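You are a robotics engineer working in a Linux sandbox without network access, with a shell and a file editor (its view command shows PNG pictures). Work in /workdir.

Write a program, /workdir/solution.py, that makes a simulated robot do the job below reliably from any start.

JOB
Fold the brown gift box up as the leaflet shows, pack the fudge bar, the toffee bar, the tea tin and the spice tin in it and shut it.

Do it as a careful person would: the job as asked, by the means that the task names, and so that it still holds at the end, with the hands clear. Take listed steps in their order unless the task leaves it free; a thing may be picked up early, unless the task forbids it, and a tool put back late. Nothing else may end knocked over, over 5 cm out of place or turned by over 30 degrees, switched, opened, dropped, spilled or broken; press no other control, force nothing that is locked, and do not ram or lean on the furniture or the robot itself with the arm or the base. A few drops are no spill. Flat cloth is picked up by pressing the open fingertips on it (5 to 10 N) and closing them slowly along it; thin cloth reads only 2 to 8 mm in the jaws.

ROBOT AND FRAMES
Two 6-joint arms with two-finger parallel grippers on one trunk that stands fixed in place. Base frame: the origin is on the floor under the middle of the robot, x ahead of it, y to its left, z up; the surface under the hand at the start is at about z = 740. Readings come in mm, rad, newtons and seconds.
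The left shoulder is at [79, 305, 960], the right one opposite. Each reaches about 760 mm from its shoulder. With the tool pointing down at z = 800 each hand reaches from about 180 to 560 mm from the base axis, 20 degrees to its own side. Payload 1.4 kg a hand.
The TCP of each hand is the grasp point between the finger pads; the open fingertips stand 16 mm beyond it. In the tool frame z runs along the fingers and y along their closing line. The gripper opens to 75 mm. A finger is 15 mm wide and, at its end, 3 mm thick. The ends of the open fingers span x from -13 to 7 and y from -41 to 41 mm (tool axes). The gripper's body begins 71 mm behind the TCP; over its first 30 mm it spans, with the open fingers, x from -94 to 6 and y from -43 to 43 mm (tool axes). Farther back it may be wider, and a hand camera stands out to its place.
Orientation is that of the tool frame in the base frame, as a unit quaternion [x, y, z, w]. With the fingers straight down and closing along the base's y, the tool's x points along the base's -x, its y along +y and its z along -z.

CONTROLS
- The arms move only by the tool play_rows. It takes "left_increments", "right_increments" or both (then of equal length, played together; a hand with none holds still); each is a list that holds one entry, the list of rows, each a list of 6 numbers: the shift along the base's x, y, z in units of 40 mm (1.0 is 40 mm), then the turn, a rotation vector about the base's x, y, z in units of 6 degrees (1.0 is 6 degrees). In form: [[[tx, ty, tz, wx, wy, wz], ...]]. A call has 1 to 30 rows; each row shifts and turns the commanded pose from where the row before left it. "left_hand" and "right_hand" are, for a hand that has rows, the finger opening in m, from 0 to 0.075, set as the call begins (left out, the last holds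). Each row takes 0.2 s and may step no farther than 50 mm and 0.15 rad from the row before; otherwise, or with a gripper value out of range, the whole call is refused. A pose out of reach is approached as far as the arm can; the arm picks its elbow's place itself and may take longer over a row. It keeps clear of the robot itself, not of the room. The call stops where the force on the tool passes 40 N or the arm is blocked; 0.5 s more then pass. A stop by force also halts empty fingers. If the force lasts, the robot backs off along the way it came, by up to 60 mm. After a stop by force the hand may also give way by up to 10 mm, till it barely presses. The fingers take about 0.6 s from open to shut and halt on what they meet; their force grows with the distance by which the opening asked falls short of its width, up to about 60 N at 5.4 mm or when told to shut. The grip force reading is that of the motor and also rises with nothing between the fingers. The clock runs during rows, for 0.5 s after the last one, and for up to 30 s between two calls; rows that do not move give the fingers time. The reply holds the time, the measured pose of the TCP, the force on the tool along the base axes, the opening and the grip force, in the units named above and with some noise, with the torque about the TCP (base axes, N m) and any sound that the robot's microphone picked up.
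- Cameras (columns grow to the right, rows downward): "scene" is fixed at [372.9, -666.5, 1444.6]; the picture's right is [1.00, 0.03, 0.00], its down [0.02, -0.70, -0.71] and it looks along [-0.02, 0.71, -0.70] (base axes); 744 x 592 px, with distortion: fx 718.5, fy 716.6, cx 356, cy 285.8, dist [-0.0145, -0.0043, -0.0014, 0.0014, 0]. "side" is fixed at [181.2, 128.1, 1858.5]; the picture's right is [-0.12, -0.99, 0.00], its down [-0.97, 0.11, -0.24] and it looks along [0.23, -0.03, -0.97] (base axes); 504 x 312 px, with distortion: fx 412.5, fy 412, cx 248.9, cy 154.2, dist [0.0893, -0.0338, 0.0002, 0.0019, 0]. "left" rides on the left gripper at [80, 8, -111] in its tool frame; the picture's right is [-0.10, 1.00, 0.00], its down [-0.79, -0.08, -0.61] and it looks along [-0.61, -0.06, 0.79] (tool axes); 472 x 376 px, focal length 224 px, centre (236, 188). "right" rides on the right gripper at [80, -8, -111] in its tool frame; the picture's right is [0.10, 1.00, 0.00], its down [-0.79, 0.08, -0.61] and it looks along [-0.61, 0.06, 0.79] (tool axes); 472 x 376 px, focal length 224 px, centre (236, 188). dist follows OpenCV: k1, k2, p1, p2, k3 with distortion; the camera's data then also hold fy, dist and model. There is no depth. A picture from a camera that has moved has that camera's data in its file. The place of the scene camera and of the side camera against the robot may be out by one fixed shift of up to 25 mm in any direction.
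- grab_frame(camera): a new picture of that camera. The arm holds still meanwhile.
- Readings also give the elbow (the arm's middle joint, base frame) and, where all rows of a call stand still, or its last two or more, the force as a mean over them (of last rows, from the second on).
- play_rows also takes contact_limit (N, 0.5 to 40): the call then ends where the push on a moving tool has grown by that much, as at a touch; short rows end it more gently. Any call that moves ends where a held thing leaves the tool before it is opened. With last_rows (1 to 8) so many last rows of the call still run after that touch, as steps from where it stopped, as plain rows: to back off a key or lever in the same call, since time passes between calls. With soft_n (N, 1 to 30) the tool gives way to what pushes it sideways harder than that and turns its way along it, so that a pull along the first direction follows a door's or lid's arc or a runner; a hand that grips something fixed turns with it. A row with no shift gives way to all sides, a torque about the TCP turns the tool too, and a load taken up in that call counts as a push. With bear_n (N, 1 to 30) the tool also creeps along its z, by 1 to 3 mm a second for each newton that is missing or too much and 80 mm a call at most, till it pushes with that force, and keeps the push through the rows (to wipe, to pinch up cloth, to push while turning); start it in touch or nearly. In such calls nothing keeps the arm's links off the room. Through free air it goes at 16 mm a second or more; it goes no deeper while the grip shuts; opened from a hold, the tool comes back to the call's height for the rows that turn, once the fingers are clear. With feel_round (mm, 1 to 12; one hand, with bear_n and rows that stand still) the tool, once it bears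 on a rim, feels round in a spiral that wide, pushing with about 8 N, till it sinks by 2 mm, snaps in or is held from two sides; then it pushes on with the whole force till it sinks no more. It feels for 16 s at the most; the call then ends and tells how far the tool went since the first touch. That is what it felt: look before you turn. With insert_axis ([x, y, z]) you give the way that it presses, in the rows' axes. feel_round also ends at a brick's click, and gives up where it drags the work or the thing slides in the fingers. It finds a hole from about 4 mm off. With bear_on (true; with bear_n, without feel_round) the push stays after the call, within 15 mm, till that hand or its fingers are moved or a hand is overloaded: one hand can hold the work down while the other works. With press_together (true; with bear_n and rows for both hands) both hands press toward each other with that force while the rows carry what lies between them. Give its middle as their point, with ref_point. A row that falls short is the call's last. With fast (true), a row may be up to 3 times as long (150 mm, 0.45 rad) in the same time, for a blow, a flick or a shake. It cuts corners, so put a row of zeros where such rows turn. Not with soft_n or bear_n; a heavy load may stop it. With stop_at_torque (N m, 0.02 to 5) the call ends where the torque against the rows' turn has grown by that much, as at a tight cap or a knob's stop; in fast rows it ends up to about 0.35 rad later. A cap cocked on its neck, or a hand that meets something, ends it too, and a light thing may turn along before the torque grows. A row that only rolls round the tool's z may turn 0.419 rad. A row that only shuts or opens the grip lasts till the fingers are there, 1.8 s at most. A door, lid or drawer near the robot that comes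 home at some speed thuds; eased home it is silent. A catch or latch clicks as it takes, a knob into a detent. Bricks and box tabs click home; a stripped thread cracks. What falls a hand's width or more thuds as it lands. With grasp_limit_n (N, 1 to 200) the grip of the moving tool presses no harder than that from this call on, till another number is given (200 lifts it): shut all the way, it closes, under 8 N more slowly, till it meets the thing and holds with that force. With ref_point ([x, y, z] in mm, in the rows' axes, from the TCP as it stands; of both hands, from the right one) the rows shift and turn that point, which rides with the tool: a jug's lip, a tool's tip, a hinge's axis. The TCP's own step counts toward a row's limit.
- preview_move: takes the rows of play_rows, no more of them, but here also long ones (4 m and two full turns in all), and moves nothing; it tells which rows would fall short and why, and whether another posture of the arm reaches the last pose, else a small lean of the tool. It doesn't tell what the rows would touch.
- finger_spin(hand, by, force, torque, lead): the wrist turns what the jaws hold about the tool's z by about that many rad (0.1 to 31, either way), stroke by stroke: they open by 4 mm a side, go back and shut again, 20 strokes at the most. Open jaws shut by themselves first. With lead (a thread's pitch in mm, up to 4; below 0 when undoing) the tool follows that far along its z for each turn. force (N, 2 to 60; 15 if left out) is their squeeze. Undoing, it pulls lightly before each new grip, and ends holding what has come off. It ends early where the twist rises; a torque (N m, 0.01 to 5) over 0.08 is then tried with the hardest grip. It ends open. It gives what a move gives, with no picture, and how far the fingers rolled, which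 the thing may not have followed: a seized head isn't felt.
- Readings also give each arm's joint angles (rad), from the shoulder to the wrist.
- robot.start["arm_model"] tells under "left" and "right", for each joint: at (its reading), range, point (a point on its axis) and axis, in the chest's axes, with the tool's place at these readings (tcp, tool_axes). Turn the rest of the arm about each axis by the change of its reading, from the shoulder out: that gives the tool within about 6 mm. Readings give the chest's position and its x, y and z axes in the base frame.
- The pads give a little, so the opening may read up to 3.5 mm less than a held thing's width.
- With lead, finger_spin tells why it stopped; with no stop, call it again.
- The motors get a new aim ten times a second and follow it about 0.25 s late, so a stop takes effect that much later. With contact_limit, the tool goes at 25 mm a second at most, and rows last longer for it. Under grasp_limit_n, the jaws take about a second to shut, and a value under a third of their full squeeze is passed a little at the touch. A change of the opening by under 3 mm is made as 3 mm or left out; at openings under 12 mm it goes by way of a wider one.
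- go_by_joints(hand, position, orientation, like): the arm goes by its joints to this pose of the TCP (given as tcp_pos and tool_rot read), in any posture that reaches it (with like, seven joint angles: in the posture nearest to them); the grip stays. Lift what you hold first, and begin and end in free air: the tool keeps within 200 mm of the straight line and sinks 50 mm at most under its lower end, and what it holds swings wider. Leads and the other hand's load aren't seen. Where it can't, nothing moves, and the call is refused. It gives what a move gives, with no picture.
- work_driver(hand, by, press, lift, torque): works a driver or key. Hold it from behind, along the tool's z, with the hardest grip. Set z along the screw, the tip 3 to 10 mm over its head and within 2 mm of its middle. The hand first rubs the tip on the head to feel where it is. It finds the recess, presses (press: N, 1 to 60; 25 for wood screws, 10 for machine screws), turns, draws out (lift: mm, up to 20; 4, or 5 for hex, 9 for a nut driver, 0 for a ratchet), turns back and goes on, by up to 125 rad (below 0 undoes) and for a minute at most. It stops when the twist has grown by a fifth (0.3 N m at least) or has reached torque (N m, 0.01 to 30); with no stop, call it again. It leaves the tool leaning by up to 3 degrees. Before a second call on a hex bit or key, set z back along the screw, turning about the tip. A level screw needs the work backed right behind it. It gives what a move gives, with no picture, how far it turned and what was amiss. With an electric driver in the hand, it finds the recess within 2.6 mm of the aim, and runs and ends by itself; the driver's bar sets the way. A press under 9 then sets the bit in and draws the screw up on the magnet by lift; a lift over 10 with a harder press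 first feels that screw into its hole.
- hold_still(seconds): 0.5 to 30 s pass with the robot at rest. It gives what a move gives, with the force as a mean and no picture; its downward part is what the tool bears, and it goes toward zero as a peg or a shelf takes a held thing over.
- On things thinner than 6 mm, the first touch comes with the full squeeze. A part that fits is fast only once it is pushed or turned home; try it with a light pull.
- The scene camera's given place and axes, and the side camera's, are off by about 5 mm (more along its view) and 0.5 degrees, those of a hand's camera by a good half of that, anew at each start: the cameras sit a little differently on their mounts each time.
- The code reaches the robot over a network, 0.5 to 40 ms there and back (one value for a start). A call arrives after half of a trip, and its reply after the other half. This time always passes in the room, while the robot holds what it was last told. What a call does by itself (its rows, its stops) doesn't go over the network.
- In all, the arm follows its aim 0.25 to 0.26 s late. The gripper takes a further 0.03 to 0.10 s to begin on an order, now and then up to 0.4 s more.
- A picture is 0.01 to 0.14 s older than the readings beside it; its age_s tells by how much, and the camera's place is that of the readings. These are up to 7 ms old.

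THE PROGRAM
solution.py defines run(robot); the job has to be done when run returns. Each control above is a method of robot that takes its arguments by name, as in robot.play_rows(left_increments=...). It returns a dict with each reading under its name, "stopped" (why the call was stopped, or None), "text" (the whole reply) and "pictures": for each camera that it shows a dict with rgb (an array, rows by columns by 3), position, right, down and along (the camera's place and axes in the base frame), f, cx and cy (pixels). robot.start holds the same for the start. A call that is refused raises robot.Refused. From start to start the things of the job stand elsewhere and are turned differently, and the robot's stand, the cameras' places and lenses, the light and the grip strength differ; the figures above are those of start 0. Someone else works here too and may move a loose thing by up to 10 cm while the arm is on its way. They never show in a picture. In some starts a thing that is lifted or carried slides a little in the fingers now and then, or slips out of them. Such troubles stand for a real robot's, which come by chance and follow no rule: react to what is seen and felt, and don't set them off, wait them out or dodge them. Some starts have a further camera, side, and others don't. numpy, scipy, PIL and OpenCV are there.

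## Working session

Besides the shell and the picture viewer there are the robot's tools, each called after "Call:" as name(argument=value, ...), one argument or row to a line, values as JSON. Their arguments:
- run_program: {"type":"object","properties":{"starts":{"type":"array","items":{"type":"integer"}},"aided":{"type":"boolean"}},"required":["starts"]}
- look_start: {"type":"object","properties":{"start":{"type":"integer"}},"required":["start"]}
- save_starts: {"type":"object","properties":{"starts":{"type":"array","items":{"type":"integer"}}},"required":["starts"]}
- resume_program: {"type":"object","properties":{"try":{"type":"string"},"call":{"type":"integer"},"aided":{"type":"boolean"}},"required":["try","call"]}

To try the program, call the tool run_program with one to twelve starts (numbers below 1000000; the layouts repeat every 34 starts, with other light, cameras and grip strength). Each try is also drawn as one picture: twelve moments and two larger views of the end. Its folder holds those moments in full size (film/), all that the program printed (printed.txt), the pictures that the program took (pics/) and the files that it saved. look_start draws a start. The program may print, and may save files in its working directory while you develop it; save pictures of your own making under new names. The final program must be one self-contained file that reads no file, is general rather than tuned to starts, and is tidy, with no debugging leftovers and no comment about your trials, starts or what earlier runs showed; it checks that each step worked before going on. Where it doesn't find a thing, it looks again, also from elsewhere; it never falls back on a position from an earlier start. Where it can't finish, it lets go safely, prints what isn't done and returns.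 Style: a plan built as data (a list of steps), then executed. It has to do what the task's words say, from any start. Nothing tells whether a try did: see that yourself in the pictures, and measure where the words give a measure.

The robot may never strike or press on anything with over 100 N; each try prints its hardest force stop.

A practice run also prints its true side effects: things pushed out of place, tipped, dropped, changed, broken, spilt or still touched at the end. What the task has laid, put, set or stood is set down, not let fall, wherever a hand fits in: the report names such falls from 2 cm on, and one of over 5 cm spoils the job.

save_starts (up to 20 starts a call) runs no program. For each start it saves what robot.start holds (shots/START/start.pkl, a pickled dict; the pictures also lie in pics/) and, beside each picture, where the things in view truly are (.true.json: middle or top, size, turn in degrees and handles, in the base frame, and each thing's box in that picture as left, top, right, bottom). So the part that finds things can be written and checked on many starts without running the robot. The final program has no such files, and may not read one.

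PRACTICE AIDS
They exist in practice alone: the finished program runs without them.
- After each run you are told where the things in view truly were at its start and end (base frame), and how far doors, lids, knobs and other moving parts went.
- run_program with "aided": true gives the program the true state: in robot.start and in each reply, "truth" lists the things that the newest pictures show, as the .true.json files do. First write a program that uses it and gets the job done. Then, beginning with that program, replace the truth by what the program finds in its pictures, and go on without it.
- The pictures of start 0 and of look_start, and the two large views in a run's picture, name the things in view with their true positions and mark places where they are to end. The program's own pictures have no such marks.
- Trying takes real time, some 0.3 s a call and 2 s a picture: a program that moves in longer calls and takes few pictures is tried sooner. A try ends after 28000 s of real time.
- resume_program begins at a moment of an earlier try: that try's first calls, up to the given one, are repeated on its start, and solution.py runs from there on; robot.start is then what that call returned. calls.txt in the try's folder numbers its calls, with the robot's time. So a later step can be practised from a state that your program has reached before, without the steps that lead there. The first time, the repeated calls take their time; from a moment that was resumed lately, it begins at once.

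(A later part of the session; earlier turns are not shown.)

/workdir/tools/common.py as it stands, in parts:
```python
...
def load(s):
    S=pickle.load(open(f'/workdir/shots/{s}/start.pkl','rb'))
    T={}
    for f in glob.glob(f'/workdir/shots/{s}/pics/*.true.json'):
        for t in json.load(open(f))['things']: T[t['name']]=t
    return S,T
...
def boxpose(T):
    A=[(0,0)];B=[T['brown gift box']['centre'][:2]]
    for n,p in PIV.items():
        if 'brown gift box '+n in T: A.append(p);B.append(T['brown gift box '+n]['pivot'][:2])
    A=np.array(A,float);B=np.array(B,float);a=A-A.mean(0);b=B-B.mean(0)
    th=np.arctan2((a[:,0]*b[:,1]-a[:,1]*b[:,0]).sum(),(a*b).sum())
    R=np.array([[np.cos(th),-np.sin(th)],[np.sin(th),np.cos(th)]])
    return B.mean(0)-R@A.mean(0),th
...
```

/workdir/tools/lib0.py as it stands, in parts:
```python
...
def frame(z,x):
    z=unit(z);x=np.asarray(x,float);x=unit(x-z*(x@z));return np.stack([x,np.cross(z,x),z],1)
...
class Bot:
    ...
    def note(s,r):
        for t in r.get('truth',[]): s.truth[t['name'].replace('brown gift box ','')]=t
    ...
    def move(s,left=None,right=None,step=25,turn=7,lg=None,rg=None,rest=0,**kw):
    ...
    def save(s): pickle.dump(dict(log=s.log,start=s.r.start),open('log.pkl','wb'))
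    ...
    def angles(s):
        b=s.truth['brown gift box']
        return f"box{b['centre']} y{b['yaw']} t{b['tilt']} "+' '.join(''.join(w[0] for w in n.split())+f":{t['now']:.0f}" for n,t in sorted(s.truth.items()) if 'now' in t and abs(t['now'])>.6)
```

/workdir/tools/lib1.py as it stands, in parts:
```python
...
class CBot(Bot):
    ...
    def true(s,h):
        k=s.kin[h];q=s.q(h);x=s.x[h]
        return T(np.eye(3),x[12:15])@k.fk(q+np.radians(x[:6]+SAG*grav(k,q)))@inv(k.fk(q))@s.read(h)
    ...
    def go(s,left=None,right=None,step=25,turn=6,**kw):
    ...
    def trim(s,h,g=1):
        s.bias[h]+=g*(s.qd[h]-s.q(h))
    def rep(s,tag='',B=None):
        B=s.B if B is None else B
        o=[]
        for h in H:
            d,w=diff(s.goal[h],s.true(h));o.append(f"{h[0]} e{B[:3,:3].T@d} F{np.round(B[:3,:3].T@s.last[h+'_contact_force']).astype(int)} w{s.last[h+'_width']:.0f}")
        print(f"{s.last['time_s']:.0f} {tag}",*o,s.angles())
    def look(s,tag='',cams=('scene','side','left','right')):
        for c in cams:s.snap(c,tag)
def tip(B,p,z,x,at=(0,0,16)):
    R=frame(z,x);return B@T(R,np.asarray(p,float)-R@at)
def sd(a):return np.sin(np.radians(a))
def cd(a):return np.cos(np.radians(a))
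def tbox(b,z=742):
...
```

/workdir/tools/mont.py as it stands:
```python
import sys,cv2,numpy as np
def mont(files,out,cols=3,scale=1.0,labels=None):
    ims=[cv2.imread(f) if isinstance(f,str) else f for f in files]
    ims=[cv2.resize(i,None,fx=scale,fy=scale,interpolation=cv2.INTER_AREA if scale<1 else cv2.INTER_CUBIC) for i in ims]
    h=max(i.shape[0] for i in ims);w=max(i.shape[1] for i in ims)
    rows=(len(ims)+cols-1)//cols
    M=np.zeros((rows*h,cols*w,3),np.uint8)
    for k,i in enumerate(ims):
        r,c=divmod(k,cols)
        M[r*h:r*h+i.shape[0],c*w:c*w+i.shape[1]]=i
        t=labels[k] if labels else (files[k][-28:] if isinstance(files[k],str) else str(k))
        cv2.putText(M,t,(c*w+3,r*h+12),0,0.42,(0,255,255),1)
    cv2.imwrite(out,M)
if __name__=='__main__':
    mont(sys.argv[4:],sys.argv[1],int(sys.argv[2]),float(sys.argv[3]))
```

```bash
cd /workdir && cat solution.py && cat tools/vis0.py && cat tools/common.py tools/v.py tools/o.sh
```

```text
import sys; sys.path.insert(0,'/workdir/tools')
from lib1 import *
def run(robot):
    b=CBot(robot,'/workdir/runs/004_start32/cal.pkl')
    b.B=B0=tbox(b,742.5)
    SG=np.sign(frame([0,0,-1],[0,-1,0])[0,1])
    inn=lambda X,Z,t,w:tip(b.B,[X,0,Z],[sd(t),0,-cd(t)],[0,-1,0],(-1,-w/2*SG,16))
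    b.go(inn(64,60,-2,75),tip(b.B,[0,170,100],[0,-1,-1],[1,.2,0]),rg=0)
    b.go(inn(64,15,-2,75),step=10);b.trim('left');b.look(cams=['scene'])
    def rp(tag):
        M=inv(b.B)@b.true('left');w=b.last['left_width']
        print(tag,ap(M,[-1,w/2*SG,16]),w,b.last['left_grip_force'],np.round(b.B[:3,:3].T@b.last.get('left_mean force',b.last['left_contact_force']),1),b.angles())
    b.go(inn(64,2.7,-2,75),step=3)
    b.F['left']=np.array([0,0,-28.]);b.Fat['left']=np.array([-1,-22*SG,16]);b.go(inn(64,2.7,-2,75))
    b.go(inn(64,2.7,-2,72),lg=0,grasp_limit_n=20,rest=2);rp('shut')
    w=b.last['left_width'];b.Fat['left']=np.array([-1,-w/2*SG,16])
    for t in(3,7,11,14,18):b.go(inn(64,2.7,t,b.last["left_width"]),turn=3);rp(t)
    b.move(lg=75);rp('open');b.F['left']*=0;b.go(inn(64,4,18,75));b.go(inn(80,60,0,75))
    b.B=tbox(b,742.5)
    hold=lambda z:tip(b.B,[-10,50,z],[0,-1,-1],[1,.2,0])
    def sc(X,Z,t):return tip(b.B,[X,-35,Z],[-sd(t),.35,-cd(t)],[0,-1,0],(-1,0,16))
    b.go(sc(145,40,20),hold(50),lg=0);b.go(sc(145,10,20),hold(15));b.trim('left');b.trim('right');b.go(sc(142,4.5,20),hold(4),step=3)
    b.F['right']=np.array([0,0,-15.]);b.go(right=hold(4));b.rep()
    for A in (35,60,90,110,130,150):
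        a0=b.truth['right side']['now']
        b.go([sc(84+43*cd(a)+5*sd(a),max(4.5,43*sd(a)-4*cd(a)),20) for a in np.linspace(a0-10,A,7)],step=8,rest=3);rp(f'A{A}')
        b.go([sc(84+46*cd(a)+5*sd(a),max(4.5,46*sd(a)-4*cd(a)),20) for a in np.linspace(A,max(A-70,0),4)],step=12,rest=3);rp('rel')
        b.note(robot.hold_still(seconds=10 if A==110 else 2));print(b.angles())
    b.look(cams=['scene']);b.note(robot.hold_still(seconds=20));print(b.angles())
    b.save()
import numpy as np,cv2
from lib0 import *
from scipy.ndimage import map_coordinates as mc
TH=2.7
half=[(0,-184.7),(28,-184.7),(29.5,-187.5),(61.5,-187.5),(63,-184.7),(78,-184.7),(81,-130.1),(85.5,-130.1),(86,-134),(122,-134),(133,-114),(133,-76),(135.4,-76),(135.4,76),(133,76),(133,114),(122,133),(86,133),None,(79.5,135),(86,137),(96,143),(105,152),(114,165),(122,182),(122,254),(79.5,270),(79.5,278),(74,278),(63,320),(0,320)]
def samples(step=5):
    P=[];N=[];K=[]
    def seg(a,b,k,m=2.5):
        a=np.array(a,float);b=np.array(b,float);L=np.linalg.norm(b-a)
        if L<7:return
        d=(b-a)/L
        for t in np.linspace(m,L-m,max(1,int(L/step))):
            for s in(1,-1):
                p=a+d*t;P.append([s*p[0],p[1],TH]);N.append([s*d[1],-d[0],0]);K.append(k)
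    for a,b in zip(half,half[1:]):
        if a and b: seg(a,b,0)
    seg((28,-72.3),(64,-72.3),1);seg((85,-80),(85,-129),1);seg((85,80),(85,129),1)
    for a,b in [((84,-74),(84,74)),((0,79.1),(82,79.1)),((0,130.1),(78,130.1)),((0,-79.1),(24,-79.1)),((79.5,138),(79.5,268)),((0,278.2),(72,278.2)),((88,75.8),(131,75.8)),((88,-75.8),(131,-75.8))]: seg(a,b,2)
    return np.array(P),np.array(N),np.array(K)
SP,SN,SK=samples()
def campose(c): 
    R=np.stack([c['right'],c['down'],c['along']],1);return T(Ro.from_matrix(R).as_matrix(),c['position'])
def pix(c,P):
    z=np.maximum(P[...,2],1);x=P[...,0]/z;y=P[...,1]/z
    if 'dist' in c:
        k1,k2,p1,p2,k3=c['dist'];r=x*x+y*y;g=1+k1*r+k2*r*r+k3*r**3
        x,y=x*g+2*p1*x*y+p2*(r+2*x*x),y*g+p1*(r+2*y*y)+2*p2*x*y
    return np.stack([c['cx']+c['f']*x-.5,c['cy']+c.get('fy',c['f'])*y-.5],-1)
def feats(c):
    l=np.log(cv2.GaussianBlur(c['rgb'].astype(np.float32),(0,0),.8)+4)
    ch=2.6*l[...,1]-1.6*l[...,0]-l[...,2];sat=l[...,0]-l[...,2]
    bad=(cv2.GaussianBlur(sat,(0,0),1.5)<.3).astype(np.uint8)
    bad=cv2.dilate(cv2.morphologyEx(bad,cv2.MORPH_OPEN,np.ones((5,5))),np.ones((5,5)))
    return ch,l[...,1],bad.astype(np.float32)
def fit(c,M,ranges=(30,22,14,9,6,4,4),sel=None):
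    """M: box->camera"""
    ch,lum,bad=feats(c);M0=M.copy()
    for R in ranges:
        P=SP.copy();eye=inv(M)[:3,3]
        P[(SK==0)&(((eye-P)*SN).sum(1)>0),2]=0
        Q=ap(M,P);u=pix(c,Q);D=np.cross(SN,[0,0,1.])
        t=pix(c,ap(M,P+D))-u;t/=np.linalg.norm(t,axis=1)[:,None]+1e-9;n=t[:,::-1]*[1,-1]
        sc=((pix(c,ap(M,P+SN))-u)*n).sum(1);n*=np.sign(sc)[:,None];sc=abs(sc)
        ok=(Q[:,2]>30)&(u[:,0]>3)&(u[:,1]>3)&(u[:,0]<ch.shape[1]-4)&(u[:,1]<ch.shape[0]-4)&((SK<2)|(R<10))
        if sel is not None: ok&=sel
        I=np.nonzero(ok)[0];w=8;s=np.arange(-R-w,R+w+1)
        g=u[I,None,None]+n[I,None,None]*s[None,:,None,None]+t[I,None,None]*np.arange(-2,3)[None,None,:,None]*1.2
        get=lambda im: mc(im,[g[...,1],g[...,0]],order=1,mode='nearest').mean(2)
        a,L,B=get(ch),get(lum),get(bad)
        win=lambda x: np.lib.stride_tricks.sliding_window_view(x,2*w+1,1)
        x=np.arange(-w,w+1);sg=3 if R>10 else 1.5
        k=-x*np.exp(-x*x/2/sg**2);k/=k[k>0].sum()
        r0=win(a)@k/.08
        sg=np.clip(sc[I]*1.8,1,3)[:,None];k=(x*x/sg**2-1)*np.exp(-x*x/2/sg**2);k-=k.mean(1,keepdims=True);k/=np.abs(k).sum(1,keepdims=True)/2
        r1=np.einsum('nsk,nk->ns',win(L),k)
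        r=np.where(SK[I,None]==0,r0,r1/np.where(SK[I,None]==1,.25,.04))
        r[win(B)[...,w-3:w+4].max(2)>.3]=0
        j=(r*(1-.3*(np.arange(-R,R+1)/R)**2)).argmax(1);good=(j>0)&(j<2*R);j=np.clip(j,1,2*R-1);ii=np.arange(len(I))
        pk=r[ii,j];d=j-R+np.clip(.5*(r[ii,j-1]-r[ii,j+1])/np.minimum(r[ii,j-1]-2*pk+r[ii,j+1],-1e-6),-1,1)
        good&=(pk>.35)&(r[ii,j-1]!=0)&(r[ii,j+1]!=0)
        I=I[good];tg=u[I]+n[I]*d[good,None];wt=np.clip(pk[good],0,1)
        for it in range(6):
            Q=ap(M,P[I]);uu=pix(c,Q);e=((tg-uu)*n[I]).sum(1)
            G=np.stack([((pix(c,Q+v*.1)-uu)*n[I]).sum(1)*10 for v in np.eye(3)],1);c0=np.array([0,0,140.])
            J=np.c_[G,np.cross(Q-c0,G)];W=wt/(1+(e/max(.6,R/6))**2)
            d6=np.linalg.solve(J.T@(J*W[:,None])+np.diag([1]*3+[5e3]*3)*R*R*.01,J.T@(W*e))
            Rr=Ro.from_rotvec(d6[3:]).as_matrix();M=T(Rr,c0-Rr@c0+d6[:3])@M
    return M,dict(I=I,e=e,mm=e/sc[I],n=int((abs(e)<1).sum()),of=int(ok.sum()),tg=tg)
def draw(c,M,k=1):
    im=cv2.resize(c['rgb'][...,::-1],None,fx=k,fy=k)
    for u in pix(c,ap(M,SP)):
        if abs(u).max()<1e4: cv2.circle(im,tuple(int(round(v)) for v in (u+.5)*k-.5),0,(255,0,0),-1)
    return im
import json,glob,pickle,numpy as np,cv2
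def load(s):
    S=pickle.load(open(f'/workdir/shots/{s}/start.pkl','rb'))
    T={}
    for f in glob.glob(f'/workdir/shots/{s}/pics/*.true.json'):
        for t in json.load(open(f))['things']: T[t['name']]=t
    return S,T
PIV={'back wall':(0,79.1),'front wall':(0,-79.1),'inner wall':(0,-136.8),'left back ear':(-110.3,75.8),'left front ear':(-110.3,-75.7),'left lid wing':(-79.5,204.5),'left side':(-84,0),'lid':(0,130.1),'lid flap':(0,278.2),'right back ear':(110.3,75.8),'right front ear':(110.3,-75.7),'right lid wing':(79.5,204.5),'right side':(84,0),'wall top':(0,-130.1)}
def boxpose(T):
    A=[(0,0)];B=[T['brown gift box']['centre'][:2]]
    for n,p in PIV.items():
        if 'brown gift box '+n in T: A.append(p);B.append(T['brown gift box '+n]['pivot'][:2])
    A=np.array(A,float);B=np.array(B,float);a=A-A.mean(0);b=B-B.mean(0)
    th=np.arctan2((a[:,0]*b[:,1]-a[:,1]*b[:,0]).sum(),(a*b).sum())
    R=np.array([[np.cos(th),-np.sin(th)],[np.sin(th),np.cos(th)]])
    return B.mean(0)-R@A.mean(0),th
def proj(c,P):
    P=np.asarray(P,float)-c['position']
    z=P@np.asarray(c['along']);x=P@np.asarray(c['right'])/z;y=P@np.asarray(c['down'])/z
    if 'dist' in c:
        k1,k2,p1,p2,k3=c['dist'];r=x*x+y*y;g=1+k1*r+k2*r*r+k3*r**3
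        x,y=x*g+2*p1*x*y+p2*(r+2*x*x),y*g+p1*(r+2*y*y)+2*p2*x*y
    return np.stack([c['cx']+c['f']*x,c['cy']+c.get('fy',c['f'])*y],-1)
import sys,glob,pickle; sys.path.insert(0,'/workdir/tools')
from mont import mont
import numpy as np,cv2
from common import proj
run=sorted(glob.glob('/workdir/runs/*'))[-1]
cams=sys.argv[1].split(',');sl=eval('np.s_['+sys.argv[2]+']') if len(sys.argv)>2 else np.s_[:]
L=[l for l in pickle.load(open(run+'/log.pkl','rb'))['log'] if l['cam'] in cams]
L=list(np.array(L,object)[sl])
ims=[]
for l in L:
    im=l['pic']['rgb'][...,::-1]
    if l['cam'] in('scene','side'):
        c=np.array(l['truth']['brown gift box']['centre'])+[0,0,40];u=proj(l['pic'],c);k=np.linalg.norm(c-l['pic']['position'])/l['pic']['f']*1.0
        im=cv2.warpAffine(im,np.array([[k,0,236-k*u[0]],[0,k,140-k*u[1]]]),(472,280),flags=cv2.INTER_CUBIC)
    ims.append(im[:280].copy())
mont(ims,'/workdir/tmp/m.png',int(sys.argv[3]) if len(sys.argv)>3 else 3,float(sys.argv[4]) if len(sys.argv)>4 else 1,[l['tag']+' %.0f'%l['last']['time_s'] for l in L])
cat $(ls -d /workdir/runs/* | tail -1)/out.txt
```

View /workdir/start0/pics/000_scene.png

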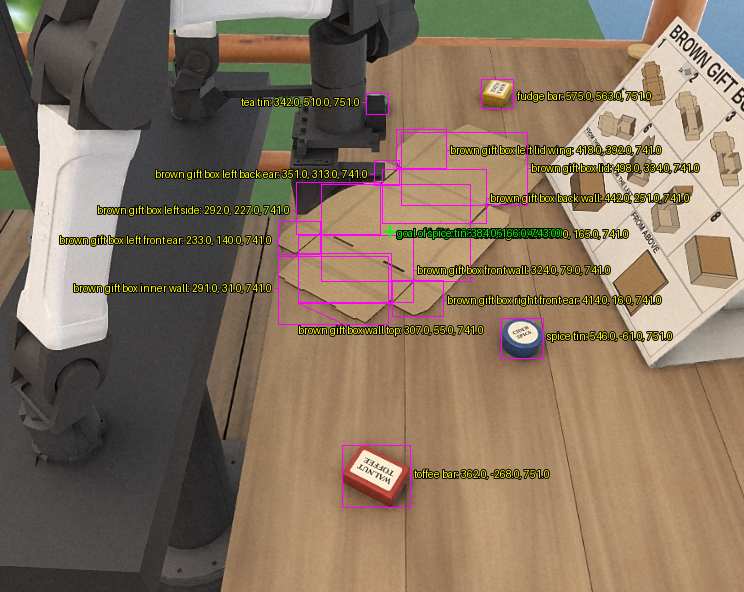

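```bash
cd /workdir && ls tmp | head -50; cat > tools/lay.py <<'E'
from common import *
for s in range(34):
    S,T=load(s);c,th=boxpose(T)
    o=f"{s:2d} box{c.round().astype(int)} y{np.degrees(th):.0f} "
    for n in ['fudge bar','tea tin','toffee bar','spice tin']:
        if n in T:o+=f"{n[:3]}{np.round(T[n]['centre'][:2]).astype(int)}"
    for n in T:
        if 'leaflet' in n:o+=f" L{np.round(T[n]['centre'][:2]).astype(int)}"
    print(o)
E
cd tools && python lay.py
```

```text
m.png
m2.png
 0 box[383 165] y-34 fud[575 563]tea[342 510]tof[ 362 -268]spi[546 -61]
 1 box[458 -47] y164 fud[434 311]tea[653 342]tof[ 523 -346]spi[ 677 -462]
 2 box[421  43] y151 fud[523 282]tea[349 321]tof[ 469 -391]spi[ 268 -333]
 3 box[462  22] y156 fud[470 487]tea[396 354]tof[ 231 -288]spi[ 506 -376]
 4 box[339 127] y154 fud[376 493]tea[523 450]tof[ 472 -189]spi[ 418 -327]
 5 box[489 120] y-32 fud[473 496]tea[424 387]tof[ 409 -186]spi[ 551 -314]
 6 box[408 -57] y-20 fud[543 381]tea[266 134]tof[ 337 -446]spi[ 412 -334]
 7 box[481 -55] y30 fud[610 298]tea[431 411]tof[ 407 -373]spi[ 439 -282]
 8 box[443 122] y18 fud[390 560]tea[482 494]tof[ 482 -229]spi[ 469 -140]
 9 box[439 117] y164 fud[443 497]tea[572 417]tof[ 547 -190]spi[ 453 -269]
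10 box[396 134] y5 fud[525 446]tea[316 513]tof[ 386 -196]spi[ 367 -388]
11 box[454  37] y-153 fud[328 367]tea[450 433]tof[ 347 -279]spi[ 282 -441]
12 box[460  65] y143 fud[503 307]tea[629 309]tof[ 711 -298]spi[ 515 -340]
13 box[456  40] y-44 fud[650 379]tea[437 303]tof[ 365 -286]spi[ 550 -225]
14 box[468 -61] y145 fud[551 259]tea[422 381]tof[ 445 -437]spi[ 279 -388]
15 box[549  63] y25 fud[437 422]tea[615 491]tof[ 390 -151]spi[ 478 -276]
16 box[434 -24] y-7 fud[488 325]tea[492 403]tof[ 454 -302]spi[ 334 -289]
17 box[385 202] y150 fud[375 422]tea[279 452]tof[ 291 -214]spi[ 353 -451]
18 box[452 -73] y-165 fud[564 143]tea[370 235]tof[ 315 -590]spi[ 342 -382]
19 box[469 -20] y148 fud[361 397]tea[483 259]tof[ 453 -414]spi[ 586 -231]
20 box[459  28] y48 fud[487 278]tea[353 413]tof[ 346 -325]spi[ 557 -270]
21 box[533  31] y156 fud[437 340]tea[367 173]tof[ 411 -438]spi[ 700 -419]
22 box[440 135] y-6 fud[446 559]tea[564 519]tof[ 464 -282]spi[ 589 -371]
23 box[ 448 -107] y131 fud[370 169]tea[560 312]tof[ 633 -474]spi[ 479 -371]
24 box[443 -66] y-18 fud[248 272]tea[239 129]tof[227   3]spi[ 407 -312]
25 box[471 -63] y176 fud[666 297]tea[347 211]tof[ 664 -343]spi[ 379 -465]
26 box[ 348 -187] y35 fud[336 348]tea[432 145]tof[ 555 -441]spi[ 475 -520]
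27 box[421  -4] y-18 fud[394 432]tea[482 534]tof[ 358 -247]spi[ 613 -233]
28 box[ 527 -128] y-13 fud[509 274]tea[387 255]tof[ 545 -390]spi[ 543 -512]
29 box[509  11] y-159 fud[394 327]tea[601 456]tof[ 450 -472]spi[ 397 -260]
30 box[ 481 -158] y25 fud[454 221]tea[366 258]tof[ 404 -383]spi[ 684 -438]
31 box[443 -77] y-156 fud[290 290]tea[267 110]tof[ 432 -444]spi[ 526 -572]
32 box[392  22] y170 fud[337 372]tea[390 271]tof[ 591 -284]spi[ 385 -361]
33 box[ 447 -149] y17 fud[290 205]tea[267 280]tof[ 212 -143]spi[ 227 -434]
```

```bash
cd /workdir && cat > solution.py <<'E'
import sys; sys.path.insert(0,'/workdir/tools')
from lib1 import *
def run(robot):
    b=CBot(robot,'/workdir/runs/004_start32/cal.pkl')
    b.B=B0=tbox(b,742.5)
    SG=np.sign(frame([0,0,-1],[0,-1,0])[0,1])
    inn=lambda X,Z,t,w:tip(b.B,[X,0,Z],[sd(t),0,-cd(t)],[0,-1,0],(-1,-w/2*SG,16))
    b.go(inn(64,60,-2,75),tip(b.B,[0,230,120],[0,-1,-1],[1,.2,0]),rg=0)
    def rp(tag):
        M=inv(b.B)@b.true('left');w=b.last['left_width']
        print(tag,ap(M,[-1,-w/2*SG,16]),ap(M,[-1,w/2*SG,16]),w,b.last['left_grip_force'],np.round(b.B[:3,:3].T@b.last.get('left_mean force',b.last['left_contact_force']),0),b.angles())
    for k in range(4):
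        a0=b.truth['right side']['now'];X=84+51.4*cd(a0)+2.7*sd(a0)-70
        b.go(inn(X,15,-2,75),step=10);b.trim('left');b.look(cams=['scene'])
        b.go(inn(X,2.7,-2,75),step=3)
        b.F['left']=np.array([0,0,-28.]);b.Fat['left']=np.array([-1,-22*SG,16]);b.go(inn(X,2.7,-2,75))
        b.go(inn(X,2.7,-2 if k==0 else 0,72),lg=0,grasp_limit_n=15,rest=2);rp('shut')
        w=b.last['left_width'];b.Fat['left']=np.array([-1,-w/2*SG,16])
        if w<45:break
        for t,N in((8,15),(16,12),(24,10),(32,9),(40,9)):
            b.go(inn(X,2.7,t,b.last["left_width"]),turn=3,grasp_limit_n=N);rp(t)
            if b.last['left_width']<56:break
        b.look(cams=['scene','right'])
        b.move(lg=75);rp('open');b.F['left']*=0;b.go(inn(X,8,t,75));b.go(inn(X,30,0,75));rp('free')
        b.B=tbox(b,742.5)
    b.F['left']*=0;b.go(inn(80,8,0,3),lg=0,grasp_limit_n=20,rest=3);rp('pinch');b.look(cams=['scene','right'])
    b.B=tbox(b,742.5)
    for A in(90,105,120,135):
        b.go([inn(84+14*cd(a),14*sd(a)+1,a-90,0) for a in np.linspace(90,A,4)],lg=0,rest=2);rp(A)
        b.move(lg=70,rest=2);rp('rel');b.note(robot.hold_still(seconds=5));print(b.angles())
        b.go(inn(84,15,0,0))
    b.look(cams=['scene','right']);b.note(robot.hold_still(seconds=20));print(b.angles())
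    b.save()
E
```

```text
(no output)
```

Call:
run_program(
  starts=[32],
  aided=true,
)

```text
start 32: the program ran to its end; ended at 133 s after 77 calls; force stops 0; side effects: none; picture: runs/017_start32/film.png
truly, at the start (base frame, mm): brown gift box middle [392.0, 22.0, 741.0], turned 170.0 degrees; fudge bar middle [337.0, 372.0, 751.0], turned -130.0 degrees; brown gift box inside top [392.0, 20.0, 743.0], turned 170.0 degrees; toffee bar middle [591.0, -284.0, 751.0], turned 40.0 degrees; tea tin middle [390.0, 271.0, 751.0], turned 16.0 degrees; spice tin middle [385.0, -361.0, 751.0], turned 137.0 degrees; brown gift box right front ear middle [302.0, 144.0, 741.0], turned to -0.0 degrees (shut 90.0, open 0.0); brown gift box right side middle [284.0, 41.0, 741.0], turned to -0.0 degrees (shut 90.0, open 0.0); brown gift box front wall middle [410.0, 125.0, 741.0], turned to -0.0 degrees (shut 90.0, open 0.0); brown gift box wall top middle [415.0, 154.0, 741.0], turned to -0.0 degrees (shut 90.0, open 0.0); brown gift box inner wall middle [420.0, 182.0, 741.0], turned to -0.0 degrees (shut 90.0, open 0.0); brown gift box right lid wing middle [259.0, -165.0, 741.0], turned to 0.0 degrees (shut 90.0, open 0.0); brown gift box lid middle [357.0, -179.0, 741.0], turned to 0.0 degrees (shut 90.0, open 0.0); brown gift box right back ear middle [266.0, -62.0, 741.0], turned to 0.0 degrees (shut 90.0, open 0.0); brown gift box back wall middle [374.0, -81.0, 741.0], turned to -0.0 degrees (shut 90.0, open 0.0); brown gift box lid flap middle [341.0, -273.0, 741.0], turned to 0.0 degrees (shut 90.0, open 0.0)
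truly, at the end (base frame, mm): brown gift box middle [486.0, -22.0, 742.0], turned 152.0 degrees; fudge bar middle [337.0, 372.0, 751.0], turned -130.0 degrees; brown gift box inside top [485.0, -24.0, 743.0], turned 152.0 degrees; toffee bar middle [591.0, -284.0, 751.0], turned 40.0 degrees; tea tin middle [390.0, 271.0, 751.0], turned 16.0 degrees; spice tin middle [385.0, -361.0, 751.0], turned 137.0 degrees; brown gift box right side middle [389.0, 28.0, 749.0], turned to 17.1 degrees (shut 90.0, open 0.0); brown gift box right back ear middle [341.0, -64.0, 749.0], turned to 0.5 degrees (shut 90.0, open 0.0); brown gift box right front ear middle [438.0, 121.0, 749.0], turned to 0.2 degrees (shut 90.0, open 0.0); brown gift box lid middle [391.0, -203.0, 741.0], turned to 0.0 degrees (shut 90.0, open 0.0); brown gift box right lid wing middle [302.0, -160.0, 742.0], turned to 1.5 degrees (shut 90.0, open 0.0); brown gift box lid flap middle [347.0, -287.0, 742.0], turned to 0.0 degrees (shut 90.0, open 0.0); brown gift box back wall middle [437.0, -115.0, 742.0], turned to -0.0 degrees (shut 90.0, open 0.0); brown gift box left lid wing middle [477.0, -252.0, 742.0], turned to 0.0 degrees (shut 90.0, open 0.0); brown gift box front wall middle [534.0, 71.0, 742.0], turned to 0.8 degrees (shut 90.0, open 0.0); brown gift box wall top middle [548.0, 96.0, 742.0], turned to -0.0 degrees (shut 90.0, open 0.0)
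truly, parts that move: brown gift box right front ear turns from 90 (shut) to 0 (open) degrees: -0 at the start, -0 to 0.2 on the way, 0.2 at the end; brown gift box right side turns from 90 (shut) to 0 (open) degrees: -0 at the start, -0 to 64.4 on the way, 17.1 at the end; brown gift box front wall turns from 90 (shut) to 0 (open) degrees: -0 at the start, -0 to 1.7 on the way, 0.8 at the end; brown gift box wall top turns from 90 (shut) to 0 (open) degrees: -0 at the start, -0 to -0 on the way, -0 at the end; brown gift box inner wall turns from 90 (shut) to 0 (open) degrees: -0 at the start, -0 to -0 on the way, 0 at the end; brown gift box right lid wing turns from 90 (shut) to 0 (open) degrees: 0 at the start, 0 to 1.5 on the way, 1.5 at the end; brown gift box lid turns from 90 (shut) to 0 (open) degrees: 0 at the start, -0.1 to 1 on the way, 0 at the end; brown gift box right back ear turns from 90 (shut) to 0 (open) degrees: 0 at the start, 0 to 0.5 on the way, 0.5 at the end
```

```bash
cd /workdir && sh tools/o.sh
```

```text
shut [69.8  0.7 -1.4] [138.4   0.7  -3. ] 68.6 16.5 [ 1. -1. 25.] box[391.0, 22.0, 741.0] y170.0 t0 
8 [68.2  0.  -1.4] [135.2  -0.    8.8] 67.7 11.5 [ 2. -0. 24.] box[391.0, 22.0, 741.0] y170.0 t0 rs:14
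16 [69.2 -0.3 -1.2] [131.   -0.4  17.7] 64.7 11.2 [-1.  1. 24.] box[391.0, 22.0, 741.0] y170.0 t0 rs:25
24 [70.4 -0.1 -1.6] [125.1  -0.3  24. ] 60.4 6.2 [ 1. -0. 22.] box[392.0, 22.0, 741.0] y170.0 t0 rs:34
32 [71.6  1.  -1.6] [103.8   0.2  18.6] 38.0 0.0 [-6.  3. 20.] box[390.0, 22.0, 741.0] y170.0 t0 rs:13
open [70.4 -0.1 -2.3] [130.5  -0.7  40.7] 73.9 0.0 [-4.  3. 23.] box[390.0, 22.0, 741.0] y170.0 t0 rs:13
free [64.4  1.1 30.2] [139.3   0.9  30.7] 74.9 0.1 [-6.  4. -2.] box[390.0, 22.0, 742.0] y170.0 t0 rs:13
shut [70.3 -2.6 -2.3] [137.   -2.8  -2.1] 66.7 16.0 [ 2.  0. 25.] box[390.0, 22.0, 741.0] y170.0 t0 rs:13
8 [68.6 -1.  -1.4] [133.6  -1.3   8.4] 65.7 9.2 [ 3. -1. 25.] box[390.0, 22.0, 741.0] y170.0 t0 rs:25
16 [67.4 -0.9 -1.6] [128.8  -1.2  16.3] 64.0 10.7 [ 1. -0. 24.] box[390.0, 22.0, 741.0] y170.0 t0 rs:36
24 [68.2 -0.8 -1.5] [122.8  -1.2  23.5] 60.1 7.4 [ 1. -1. 24.] box[391.0, 22.0, 741.0] y170.0 t0 rs:46
32 [70.5 -0.7 -2. ] [116.   -1.2  27.3] 54.1 5.7 [-0.  1. 21.] box[393.0, 21.0, 741.0] y170.0 t0 rs:53
open [70.  -0.9 -2.4] [130.6  -1.   39.9] 73.9 0.1 [ 1.  0. 23.] box[393.0, 21.0, 741.0] y170.0 t0 rs:24
free [65.9 -0.6 27.7] [140.8  -0.6  27.9] 74.9 0.1 [-4.  2. -1.] box[393.0, 21.0, 742.0] y170.0 t0 rs:24
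shut [67.1 -0.2 -1.6] [133.4  -0.3  -1.2] 66.3 13.0 [ 2. -0. 25.] box[392.0, 21.0, 741.0] y170.0 t0 rs:25
8 [66.5 -0.2 -1.8] [130.2  -0.3   7.9] 64.4 11.1 [ 1.  1. 24.] box[392.0, 21.0, 741.0] y170.0 t0 rs:38
16 [67.8  0.1 -1.7] [124.2  -0.2  15.7] 59.1 9.4 [ 1.  1. 24.] box[392.0, 21.0, 741.0] y170.0 t0 rs:50
24 [71.2 -0.1 -1.7] [118.3  -0.4  20.5] 52.1 6.9 [-0. -0. 25.] box[393.0, 20.0, 741.0] y170.0 t0 rs:58
open [70.4 -0.  -2. ] [136.1   0.   32.6] 74.2 0.0 [ 1.  1. 24.] box[393.0, 20.0, 741.0] y170.0 t0 rs:27
free [63.4 -0.7 28. ] [138.3  -0.8  28.1] 74.9 0.0 [-5.  4. -3.] box[393.0, 20.0, 742.0] y170.0 t0 rs:27
shut [65.8 -1.3 -1.7] [131.8  -1.1  -1.3] 66.0 12.9 [ 2. -0. 25.] box[393.0, 20.0, 741.0] y170.0 t0 rs:28
8 [65.  -1.4 -1.8] [127.7  -1.    7.7] 63.4 9.6 [ 1.  1. 24.] box[393.0, 20.0, 741.0] y170.0 t0 rs:41
16 [64.8 -1.2 -1.5] [121.8  -1.1  15.5] 59.4 8.0 [ 0. -0. 24.] box[393.0, 20.0, 741.0] y170.0 t0 rs:53
24 [66.4 -0.8 -1.5] [114.8  -0.9  21.3] 53.5 6.2 [ 1.  0. 23.] box[394.0, 20.0, 741.0] y170.0 t0 rs:64
open [65.8 -1.  -1.8] [131.3  -0.8  31.8] 73.6 0.1 [-0.  1. 24.] box[394.0, 20.0, 741.0] y170.0 t0 rs:29
free [60.3  1.6 29.7] [134.9   1.4  29.7] 74.6 0.1 [-4.  3. -1.] box[393.0, 20.0, 742.0] y170.0 t0 rs:29
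pinch [58.8  3.5  8.5] [100.7   3.5   8.4] 41.9 0.0 [ 4. -2.  1.] box[423.0, 10.0, 742.0] y167.0 t0 rs:22
90 [79.   0.4 16.8] [90.9  0.4 16.8] 11.9 10.1 [ 2. -1.  1.] box[461.0, 1.0, 741.0] y165.0 t0 rs:24
rel [47.4  1.4 17.4] [117.7   1.4  17.3] 70.3 0.0 [0. 0. 1.] box[461.0, 1.0, 742.0] y165.0 t0 rs:24
box[461.0, 1.0, 742.0] y165.0 t0 rs:24
105 [83.7  1.6 17.9] [83.7  1.6 17.9] 0.0 16.5 [ 5. -2.  2.] box[470.0, 2.0, 742.0] y166.0 t0 rs:20
rel [49.2  1.9  6.9] [116.9   2.2  25.8] 70.3 0.0 [ 5. -3.  1.] box[471.0, 1.0, 742.0] y166.0 t0 rs:22
box[471.0, 1.0, 742.0] y166.0 t0 rs:22
   unreachable left 35 [ 43.7  77.7  33.3  87.7  76.3 -67.7]
120 [41.7 16.3  3.8] [61.  15.9 12.3] 21.1 0.0 [ 4. -2.  3.] box[482.0, -14.0, 749.0] y166.0 t5 bw:1 l:1 rlw:1 rs:12
rel [17.1 20.3  0.7] [81.1 20.  27.9] 69.6 0.0 [1. 0. 6.] box[500.0, -35.0, 754.0] y159.0 t9 bw:2 fw:2 l:1 rlw:1 rs:9
box[500.0, -35.0, 754.0] y159.0 t9 bw:2 fw:2 l:1 rlw:1 rs:9
   unreachable left 35 [ 43.7  77.7  33.3  87.7  76.3 -67.7]
   unreachable left 112 [ 42.9  77.9  33.7  86.2  74.5 -69.5]
   unreachable left 124 [ 42.1  78.4  33.7  81.1  72.9 -71.5]
   unreachable left 135 [ 41.5  79.   33.7  79.5  71.4 -73.4]
135 [26.9 21.7 -0.3] [46.9 20.1  8.2] 21.8 0.0 [ 0. -0. 10.] box[493.0, -50.0, 753.0] y148.0 t8 bw:2 fw:2 l:1 rlw:1 rs:8
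rel [12.3 27.1 -0.3] [75.6 24.3 28.5] 69.6 0.0 [ 9. -4. 12.] box[499.0, -67.0, 752.0] y143.0 t7 bw:2 fw:2 l:1 rlw:2 rs:7
box[499.0, -67.0, 752.0] y143.0 t7 bw:2 fw:2 l:1 rlw:2 rs:7
   unreachable left 122 [ 42.2  78.4  33.7  81.3  73.  -71.2]
   unreachable left 126 [ 43.1  79.7  28.2  87.6  74.9 -69.1]
box[486.0, -22.0, 742.0] y152.0 t0 fw:1 rlw:2 rs:17
```

```bash
cd /workdir
cat > solution.py <<'E'
import sys; sys.path.insert(0,'/workdir/tools')
from lib1 import *
def run(robot):
    b=CBot(robot,'/workdir/runs/004_start32/cal.pkl')
    b.B=B0=tbox(b,742.5)
    SG=np.sign(frame([0,0,-1],[0,-1,0])[0,1])
    inn=lambda X,Z,t,w:tip(b.B,[X,-30,Z],[sd(t),0,-cd(t)],[0,-1,0],(-1,-w/2*SG,16))
    b.go(inn(64,60,-2,75),tip(b.B,[0,200,120],[0,-1,-1],[1,.2,0]),rg=0)
    def rp(tag):
        M=inv(b.B)@b.true('left');w=b.last['left_width']
        print(tag,ap(M,[-1,w/2*SG,16]),w,np.round(b.B[:3,:3].T@b.last.get('left_mean force',b.last['left_contact_force']),1),b.angles())
    for k in range(2):
        a0=b.truth['right side']['now'];X=84+51.4*cd(a0)+2.7*sd(a0)-70
        b.go(inn(X,15,-2,75),step=10);b.trim('left');b.look(cams=['scene'])
        b.go(inn(X,2.7,-2,75),step=3)
        b.F['left']=np.array([0,0,-28.]);b.Fat['left']=np.array([-1,-22*SG,16]);b.go(inn(X,2.7,-2,75))
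        b.go(inn(X,2.7,-2 if k==0 else 0,72),lg=0,grasp_limit_n=15,rest=2)
        w=b.last['left_width'];b.Fat['left']=np.array([-1,-w/2*SG,16])
        b.go(inn(X,2.7,26,w-8),turn=3);rp('pry')
        b.move(lg=75);b.F['left']*=0;b.go(inn(X,8,26,75));b.go(inn(X,45,0,75));rp('free')
        b.B=tbox(b,742.5)
    hold=lambda z:tip(b.B,[-40,45,z],[0,-1,-1],[1,.2,0])
    def sc(X,Z,t):return tip(b.B,[X,-45,Z],[-sd(t),.45,-cd(t)],[0,-1,0],(-1,0,16))
    b.go(sc(150,50,8),hold(50),lg=0);b.go(sc(150,10,8),hold(15));b.trim('left');b.trim('right');b.go(sc(140,6,8),hold(4),step=3)
    b.F['right']=np.array([0,0,-25.]);b.go(right=hold(4));b.rep()
    for a in(35,45,55,65):
        b.go(sc(84+40*cd(a),46*sd(a)-14,20),step=5,rest=2);rp(a)
    for A in (90,110,130,150,170):
        a0=b.truth['right side']['now']
        b.go([sc(84+43*cd(a)+5*sd(a),max(4.5,43*sd(a)-4*cd(a)),15) for a in np.linspace(a0-10,A,7)],step=8,rest=3);rp(f'A{A}')
        b.go([sc(84+46*cd(a)+5*sd(a),max(4.5,46*sd(a)-4*cd(a)),15) for a in np.linspace(A,A*.45-15,7)],step=12,rest=3);rp('rel')
        b.note(robot.hold_still(seconds=10 if A==110 else 2));print(b.angles())
    b.look(cams=['scene']);b.note(robot.hold_still(seconds=20));print(b.angles())
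    b.save()
E
```

```text
(no output)
```

Call:
run_program(
  starts=[32],
  aided=true,
)

```text
start 32: the program ran to its end; ended at 122 s after 44 calls; force stops 1, the hardest at 40 N; side effects: giftbox is still touched; picture: runs/018_start32/film.png
truly, at the start (base frame, mm): brown gift box middle [392.0, 22.0, 741.0], turned 170.0 degrees; fudge bar middle [337.0, 372.0, 751.0], turned -130.0 degrees; brown gift box inside top [392.0, 20.0, 743.0], turned 170.0 degrees; toffee bar middle [591.0, -284.0, 751.0], turned 40.0 degrees; tea tin middle [390.0, 271.0, 751.0], turned 16.0 degrees; spice tin middle [385.0, -361.0, 751.0], turned 137.0 degrees; brown gift box right front ear middle [302.0, 144.0, 741.0], turned to -0.0 degrees (shut 90.0, open 0.0); brown gift box right side middle [284.0, 41.0, 741.0], turned to -0.0 degrees (shut 90.0, open 0.0); brown gift box front wall middle [410.0, 125.0, 741.0], turned to -0.0 degrees (shut 90.0, open 0.0); brown gift box wall top middle [415.0, 154.0, 741.0], turned to -0.0 degrees (shut 90.0, open 0.0); brown gift box inner wall middle [420.0, 182.0, 741.0], turned to -0.0 degrees (shut 90.0, open 0.0); brown gift box right lid wing middle [259.0, -165.0, 741.0], turned to 0.0 degrees (shut 90.0, open 0.0); brown gift box lid middle [357.0, -179.0, 741.0], turned to 0.0 degrees (shut 90.0, open 0.0); brown gift box right back ear middle [266.0, -62.0, 741.0], turned to 0.0 degrees (shut 90.0, open 0.0); brown gift box back wall middle [374.0, -81.0, 741.0], turned to -0.0 degrees (shut 90.0, open 0.0); brown gift box lid flap middle [341.0, -273.0, 741.0], turned to 0.0 degrees (shut 90.0, open 0.0)
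truly, at the end (base frame, mm): brown gift box middle [394.0, 22.0, 741.0], turned 170.0 degrees; fudge bar middle [337.0, 372.0, 751.0], turned -130.0 degrees; brown gift box inside top [394.0, 20.0, 743.0], turned 170.0 degrees; toffee bar middle [591.0, -284.0, 751.0], turned 40.0 degrees; tea tin middle [390.0, 271.0, 751.0], turned 16.0 degrees; spice tin middle [385.0, -361.0, 751.0], turned 137.0 degrees; brown gift box back wall middle [375.0, -81.0, 741.0], turned to 0.0 degrees (shut 90.0, open 0.0); brown gift box right front ear middle [306.0, 145.0, 747.0], turned to 0.0 degrees (shut 90.0, open 0.0); brown gift box right side middle [287.0, 42.0, 747.0], turned to 11.4 degrees (shut 90.0, open 0.0); brown gift box left back ear middle [483.0, -101.0, 742.0], turned to 0.1 degrees (shut 90.0, open 0.0); brown gift box left side middle [502.0, 2.0, 742.0], turned to 0.0 degrees (shut 90.0, open 0.0); brown gift box front wall middle [413.0, 125.0, 742.0], turned to 0.0 degrees (shut 90.0, open 0.0); brown gift box wall top middle [419.0, 153.0, 742.0], turned to -0.0 degrees (shut 90.0, open 0.0); brown gift box lid middle [357.0, -179.0, 742.0], turned to -0.0 degrees (shut 90.0, open 0.0); brown gift box right back ear middle [268.0, -61.0, 747.0], turned to 0.0 degrees (shut 90.0, open 0.0); brown gift box left lid wing middle [454.0, -200.0, 742.0], turned to 0.0 degrees (shut 90.0, open 0.0)
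truly, parts that move: brown gift box right front ear turns from 90 (shut) to 0 (open) degrees: -0 at the start, -0 to -0 on the way, 0 at the end; brown gift box right side turns from 90 (shut) to 0 (open) degrees: -0 at the start, -0 to 48.7 on the way, 11.4 at the end; brown gift box front wall turns from 90 (shut) to 0 (open) degrees: -0 at the start, -0 to 0.1 on the way, 0 at the end; brown gift box wall top turns from 90 (shut) to 0 (open) degrees: -0 at the start, -0 to -0 on the way, -0 at the end; brown gift box inner wall turns from 90 (shut) to 0 (open) degrees: -0 at the start, -0 to -0 on the way, -0 at the end; brown gift box right lid wing turns from 90 (shut) to 0 (open) degrees: 0 at the start, 0 to 0 on the way, 0 at the end; brown gift box lid turns from 90 (shut) to 0 (open) degrees: 0 at the start, -0.1 to 0 on the way, -0 at the end; brown gift box right back ear turns from 90 (shut) to 0 (open) degrees: 0 at the start, 0 to 0 on the way, 0 at the end
```

```bash
cd /workdir && sh tools/o.sh
```

```text
   ! ['stops so far: 1, the hardest at 40 N', 'stopped in row 10 (left hand): the force on the tool passed its limit at 40 N (the readings are from after the stop); the commanded pose is now the measured one']
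   STOP stopped in row 10 (left hand): the force on the tool passed its limit at 40 N (the readings are from after the stop); the commanded pose is now the measured one
pry [125.3 -32.4  31.7] 60.1 [-1.1  1.7 -1. ] box[392.0, 22.0, 742.0] y170.0 t0 rs:14
   ! ['stops so far: 1, the hardest at 40 N']
   ! ['stops so far: 1, the hardest at 40 N']
   ! ['stops so far: 1, the hardest at 40 N']
free [136.2 -27.9  38.4] 74.9 [-3.2  2.1 -1.1] box[393.0, 22.0, 742.0] y170.0 t0 rs:14
   ! ['stops so far: 1, the hardest at 40 N']
   ! ['stops so far: 1, the hardest at 40 N']
   ! ['stops so far: 1, the hardest at 40 N']
   ! ['stops so far: 1, the hardest at 40 N']
   ! ['stops so far: 1, the hardest at 40 N']
pry [120.5 -30.2  24.9] 57.8 [ 2.1 -0.8 22.5] box[394.0, 21.0, 741.0] y170.0 t0 rs:49
   ! ['stops so far: 1, the hardest at 40 N']
   ! ['stops so far: 1, the hardest at 40 N']
   ! ['stops so far: 1, the hardest at 40 N']
free [140.1 -31.7  44.7] 74.9 [-3.5  2.5 -1.4] box[393.0, 22.0, 741.0] y170.0 t0 rs:21
   ! ['stops so far: 1, the hardest at 40 N']
   ! ['stops so far: 1, the hardest at 40 N']
   ! ['stops so far: 1, the hardest at 40 N']
   ! ['stops so far: 1, the hardest at 40 N']
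35  l e[-1.8  2.8  0. ] F[ 3 -1  1] w0 r e[ 5.   4.8 -9.7] F[ 1  2 24] w0 box[394.0, 21.0, 741.0] y170.0 t0 rs:19
   ! ['stops so far: 1, the hardest at 40 N']
35 [132.5 -46.3   5.6] 0.0 [0.4 0.7 1. ] box[394.0, 21.0, 741.0] y170.0 t0 rs:17
   ! ['stops so far: 1, the hardest at 40 N']
45 [130.8 -46.8   9.6] 0.0 [ 4.   0.1 -3. ] box[394.0, 22.0, 741.0] y170.0 t0 rs:22
   ! ['stops so far: 1, the hardest at 40 N']
55 [128.8 -47.2  14.5] 0.0 [ 4.1  1.2 -2.7] box[394.0, 22.0, 741.0] y170.0 t0 rs:27
   ! ['stops so far: 1, the hardest at 40 N']
65 [127.2 -47.5  16.6] 0.0 [ 5.3  0.6 -2.9] box[394.0, 22.0, 741.0] y170.0 t0 rs:30
   ! ['stops so far: 1, the hardest at 40 N']
A90 [123.1 -49.5  31.4] 0.0 [ 8.3 -0.4  1.2] box[394.0, 22.0, 741.0] y170.0 t0 rs:40
   ! ['stops so far: 1, the hardest at 40 N']
rel [126.8 -47.3  16.9] 0.0 [-0.8 -1.   2.7] box[394.0, 22.0, 741.0] y170.0 t0 rs:14
box[394.0, 22.0, 741.0] y170.0 t0 rs:14
   ! ['stops so far: 1, the hardest at 40 N']
A110 [ 76.2 -45.7  42.2] 0.0 [ 3.6 -0.7  0.5] box[394.0, 22.0, 741.0] y170.0 t0 rs:12
   ! ['stops so far: 1, the hardest at 40 N']
rel [124.7 -46.4  21. ] 0.0 [-0.8 -0.9  1.8] box[394.0, 22.0, 741.0] y170.0 t0 rs:12
box[394.0, 22.0, 741.0] y170.0 t0 rs:12
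   ! ['stops so far: 1, the hardest at 40 N']
A130 [ 60.8 -44.8  37. ] 0.0 [ 4.  -0.7  1.1] box[394.0, 22.0, 741.0] y170.0 t0 rs:12
   ! ['stops so far: 1, the hardest at 40 N']
rel [120.2 -45.9  27.5] 0.0 [-0.2 -0.6  2.2] box[394.0, 22.0, 741.0] y170.0 t0 rs:12
box[394.0, 22.0, 741.0] y170.0 t0 rs:12
   ! ['stops so far: 1, the hardest at 40 N']
A150 [ 50.3 -45.   27.3] 0.0 [ 3.5 -0.5  1.3] box[394.0, 22.0, 741.0] y170.0 t0 rs:12
   ! ['stops so far: 1, the hardest at 40 N']
rel [115.3 -45.5  34.9] 0.0 [-3.1  0.6 -0.8] box[394.0, 22.0, 741.0] y170.0 t0 rs:12
box[394.0, 22.0, 741.0] y170.0 t0 rs:12
   ! ['stops so far: 1, the hardest at 40 N']
A170 [ 42.  -44.8  13.4] 0.0 [ 3.8 -1.   1.6] box[394.0, 22.0, 741.0] y170.0 t0 rs:11
   ! ['stops so far: 1, the hardest at 40 N']
rel [109.5 -45.5  40.2] 0.0 [-3.6  1.3 -1.5] box[394.0, 22.0, 741.0] y170.0 t0 rs:11
box[394.0, 22.0, 741.0] y170.0 t0 rs:11
box[394.0, 22.0, 741.0] y170.0 t0 rs:11
```

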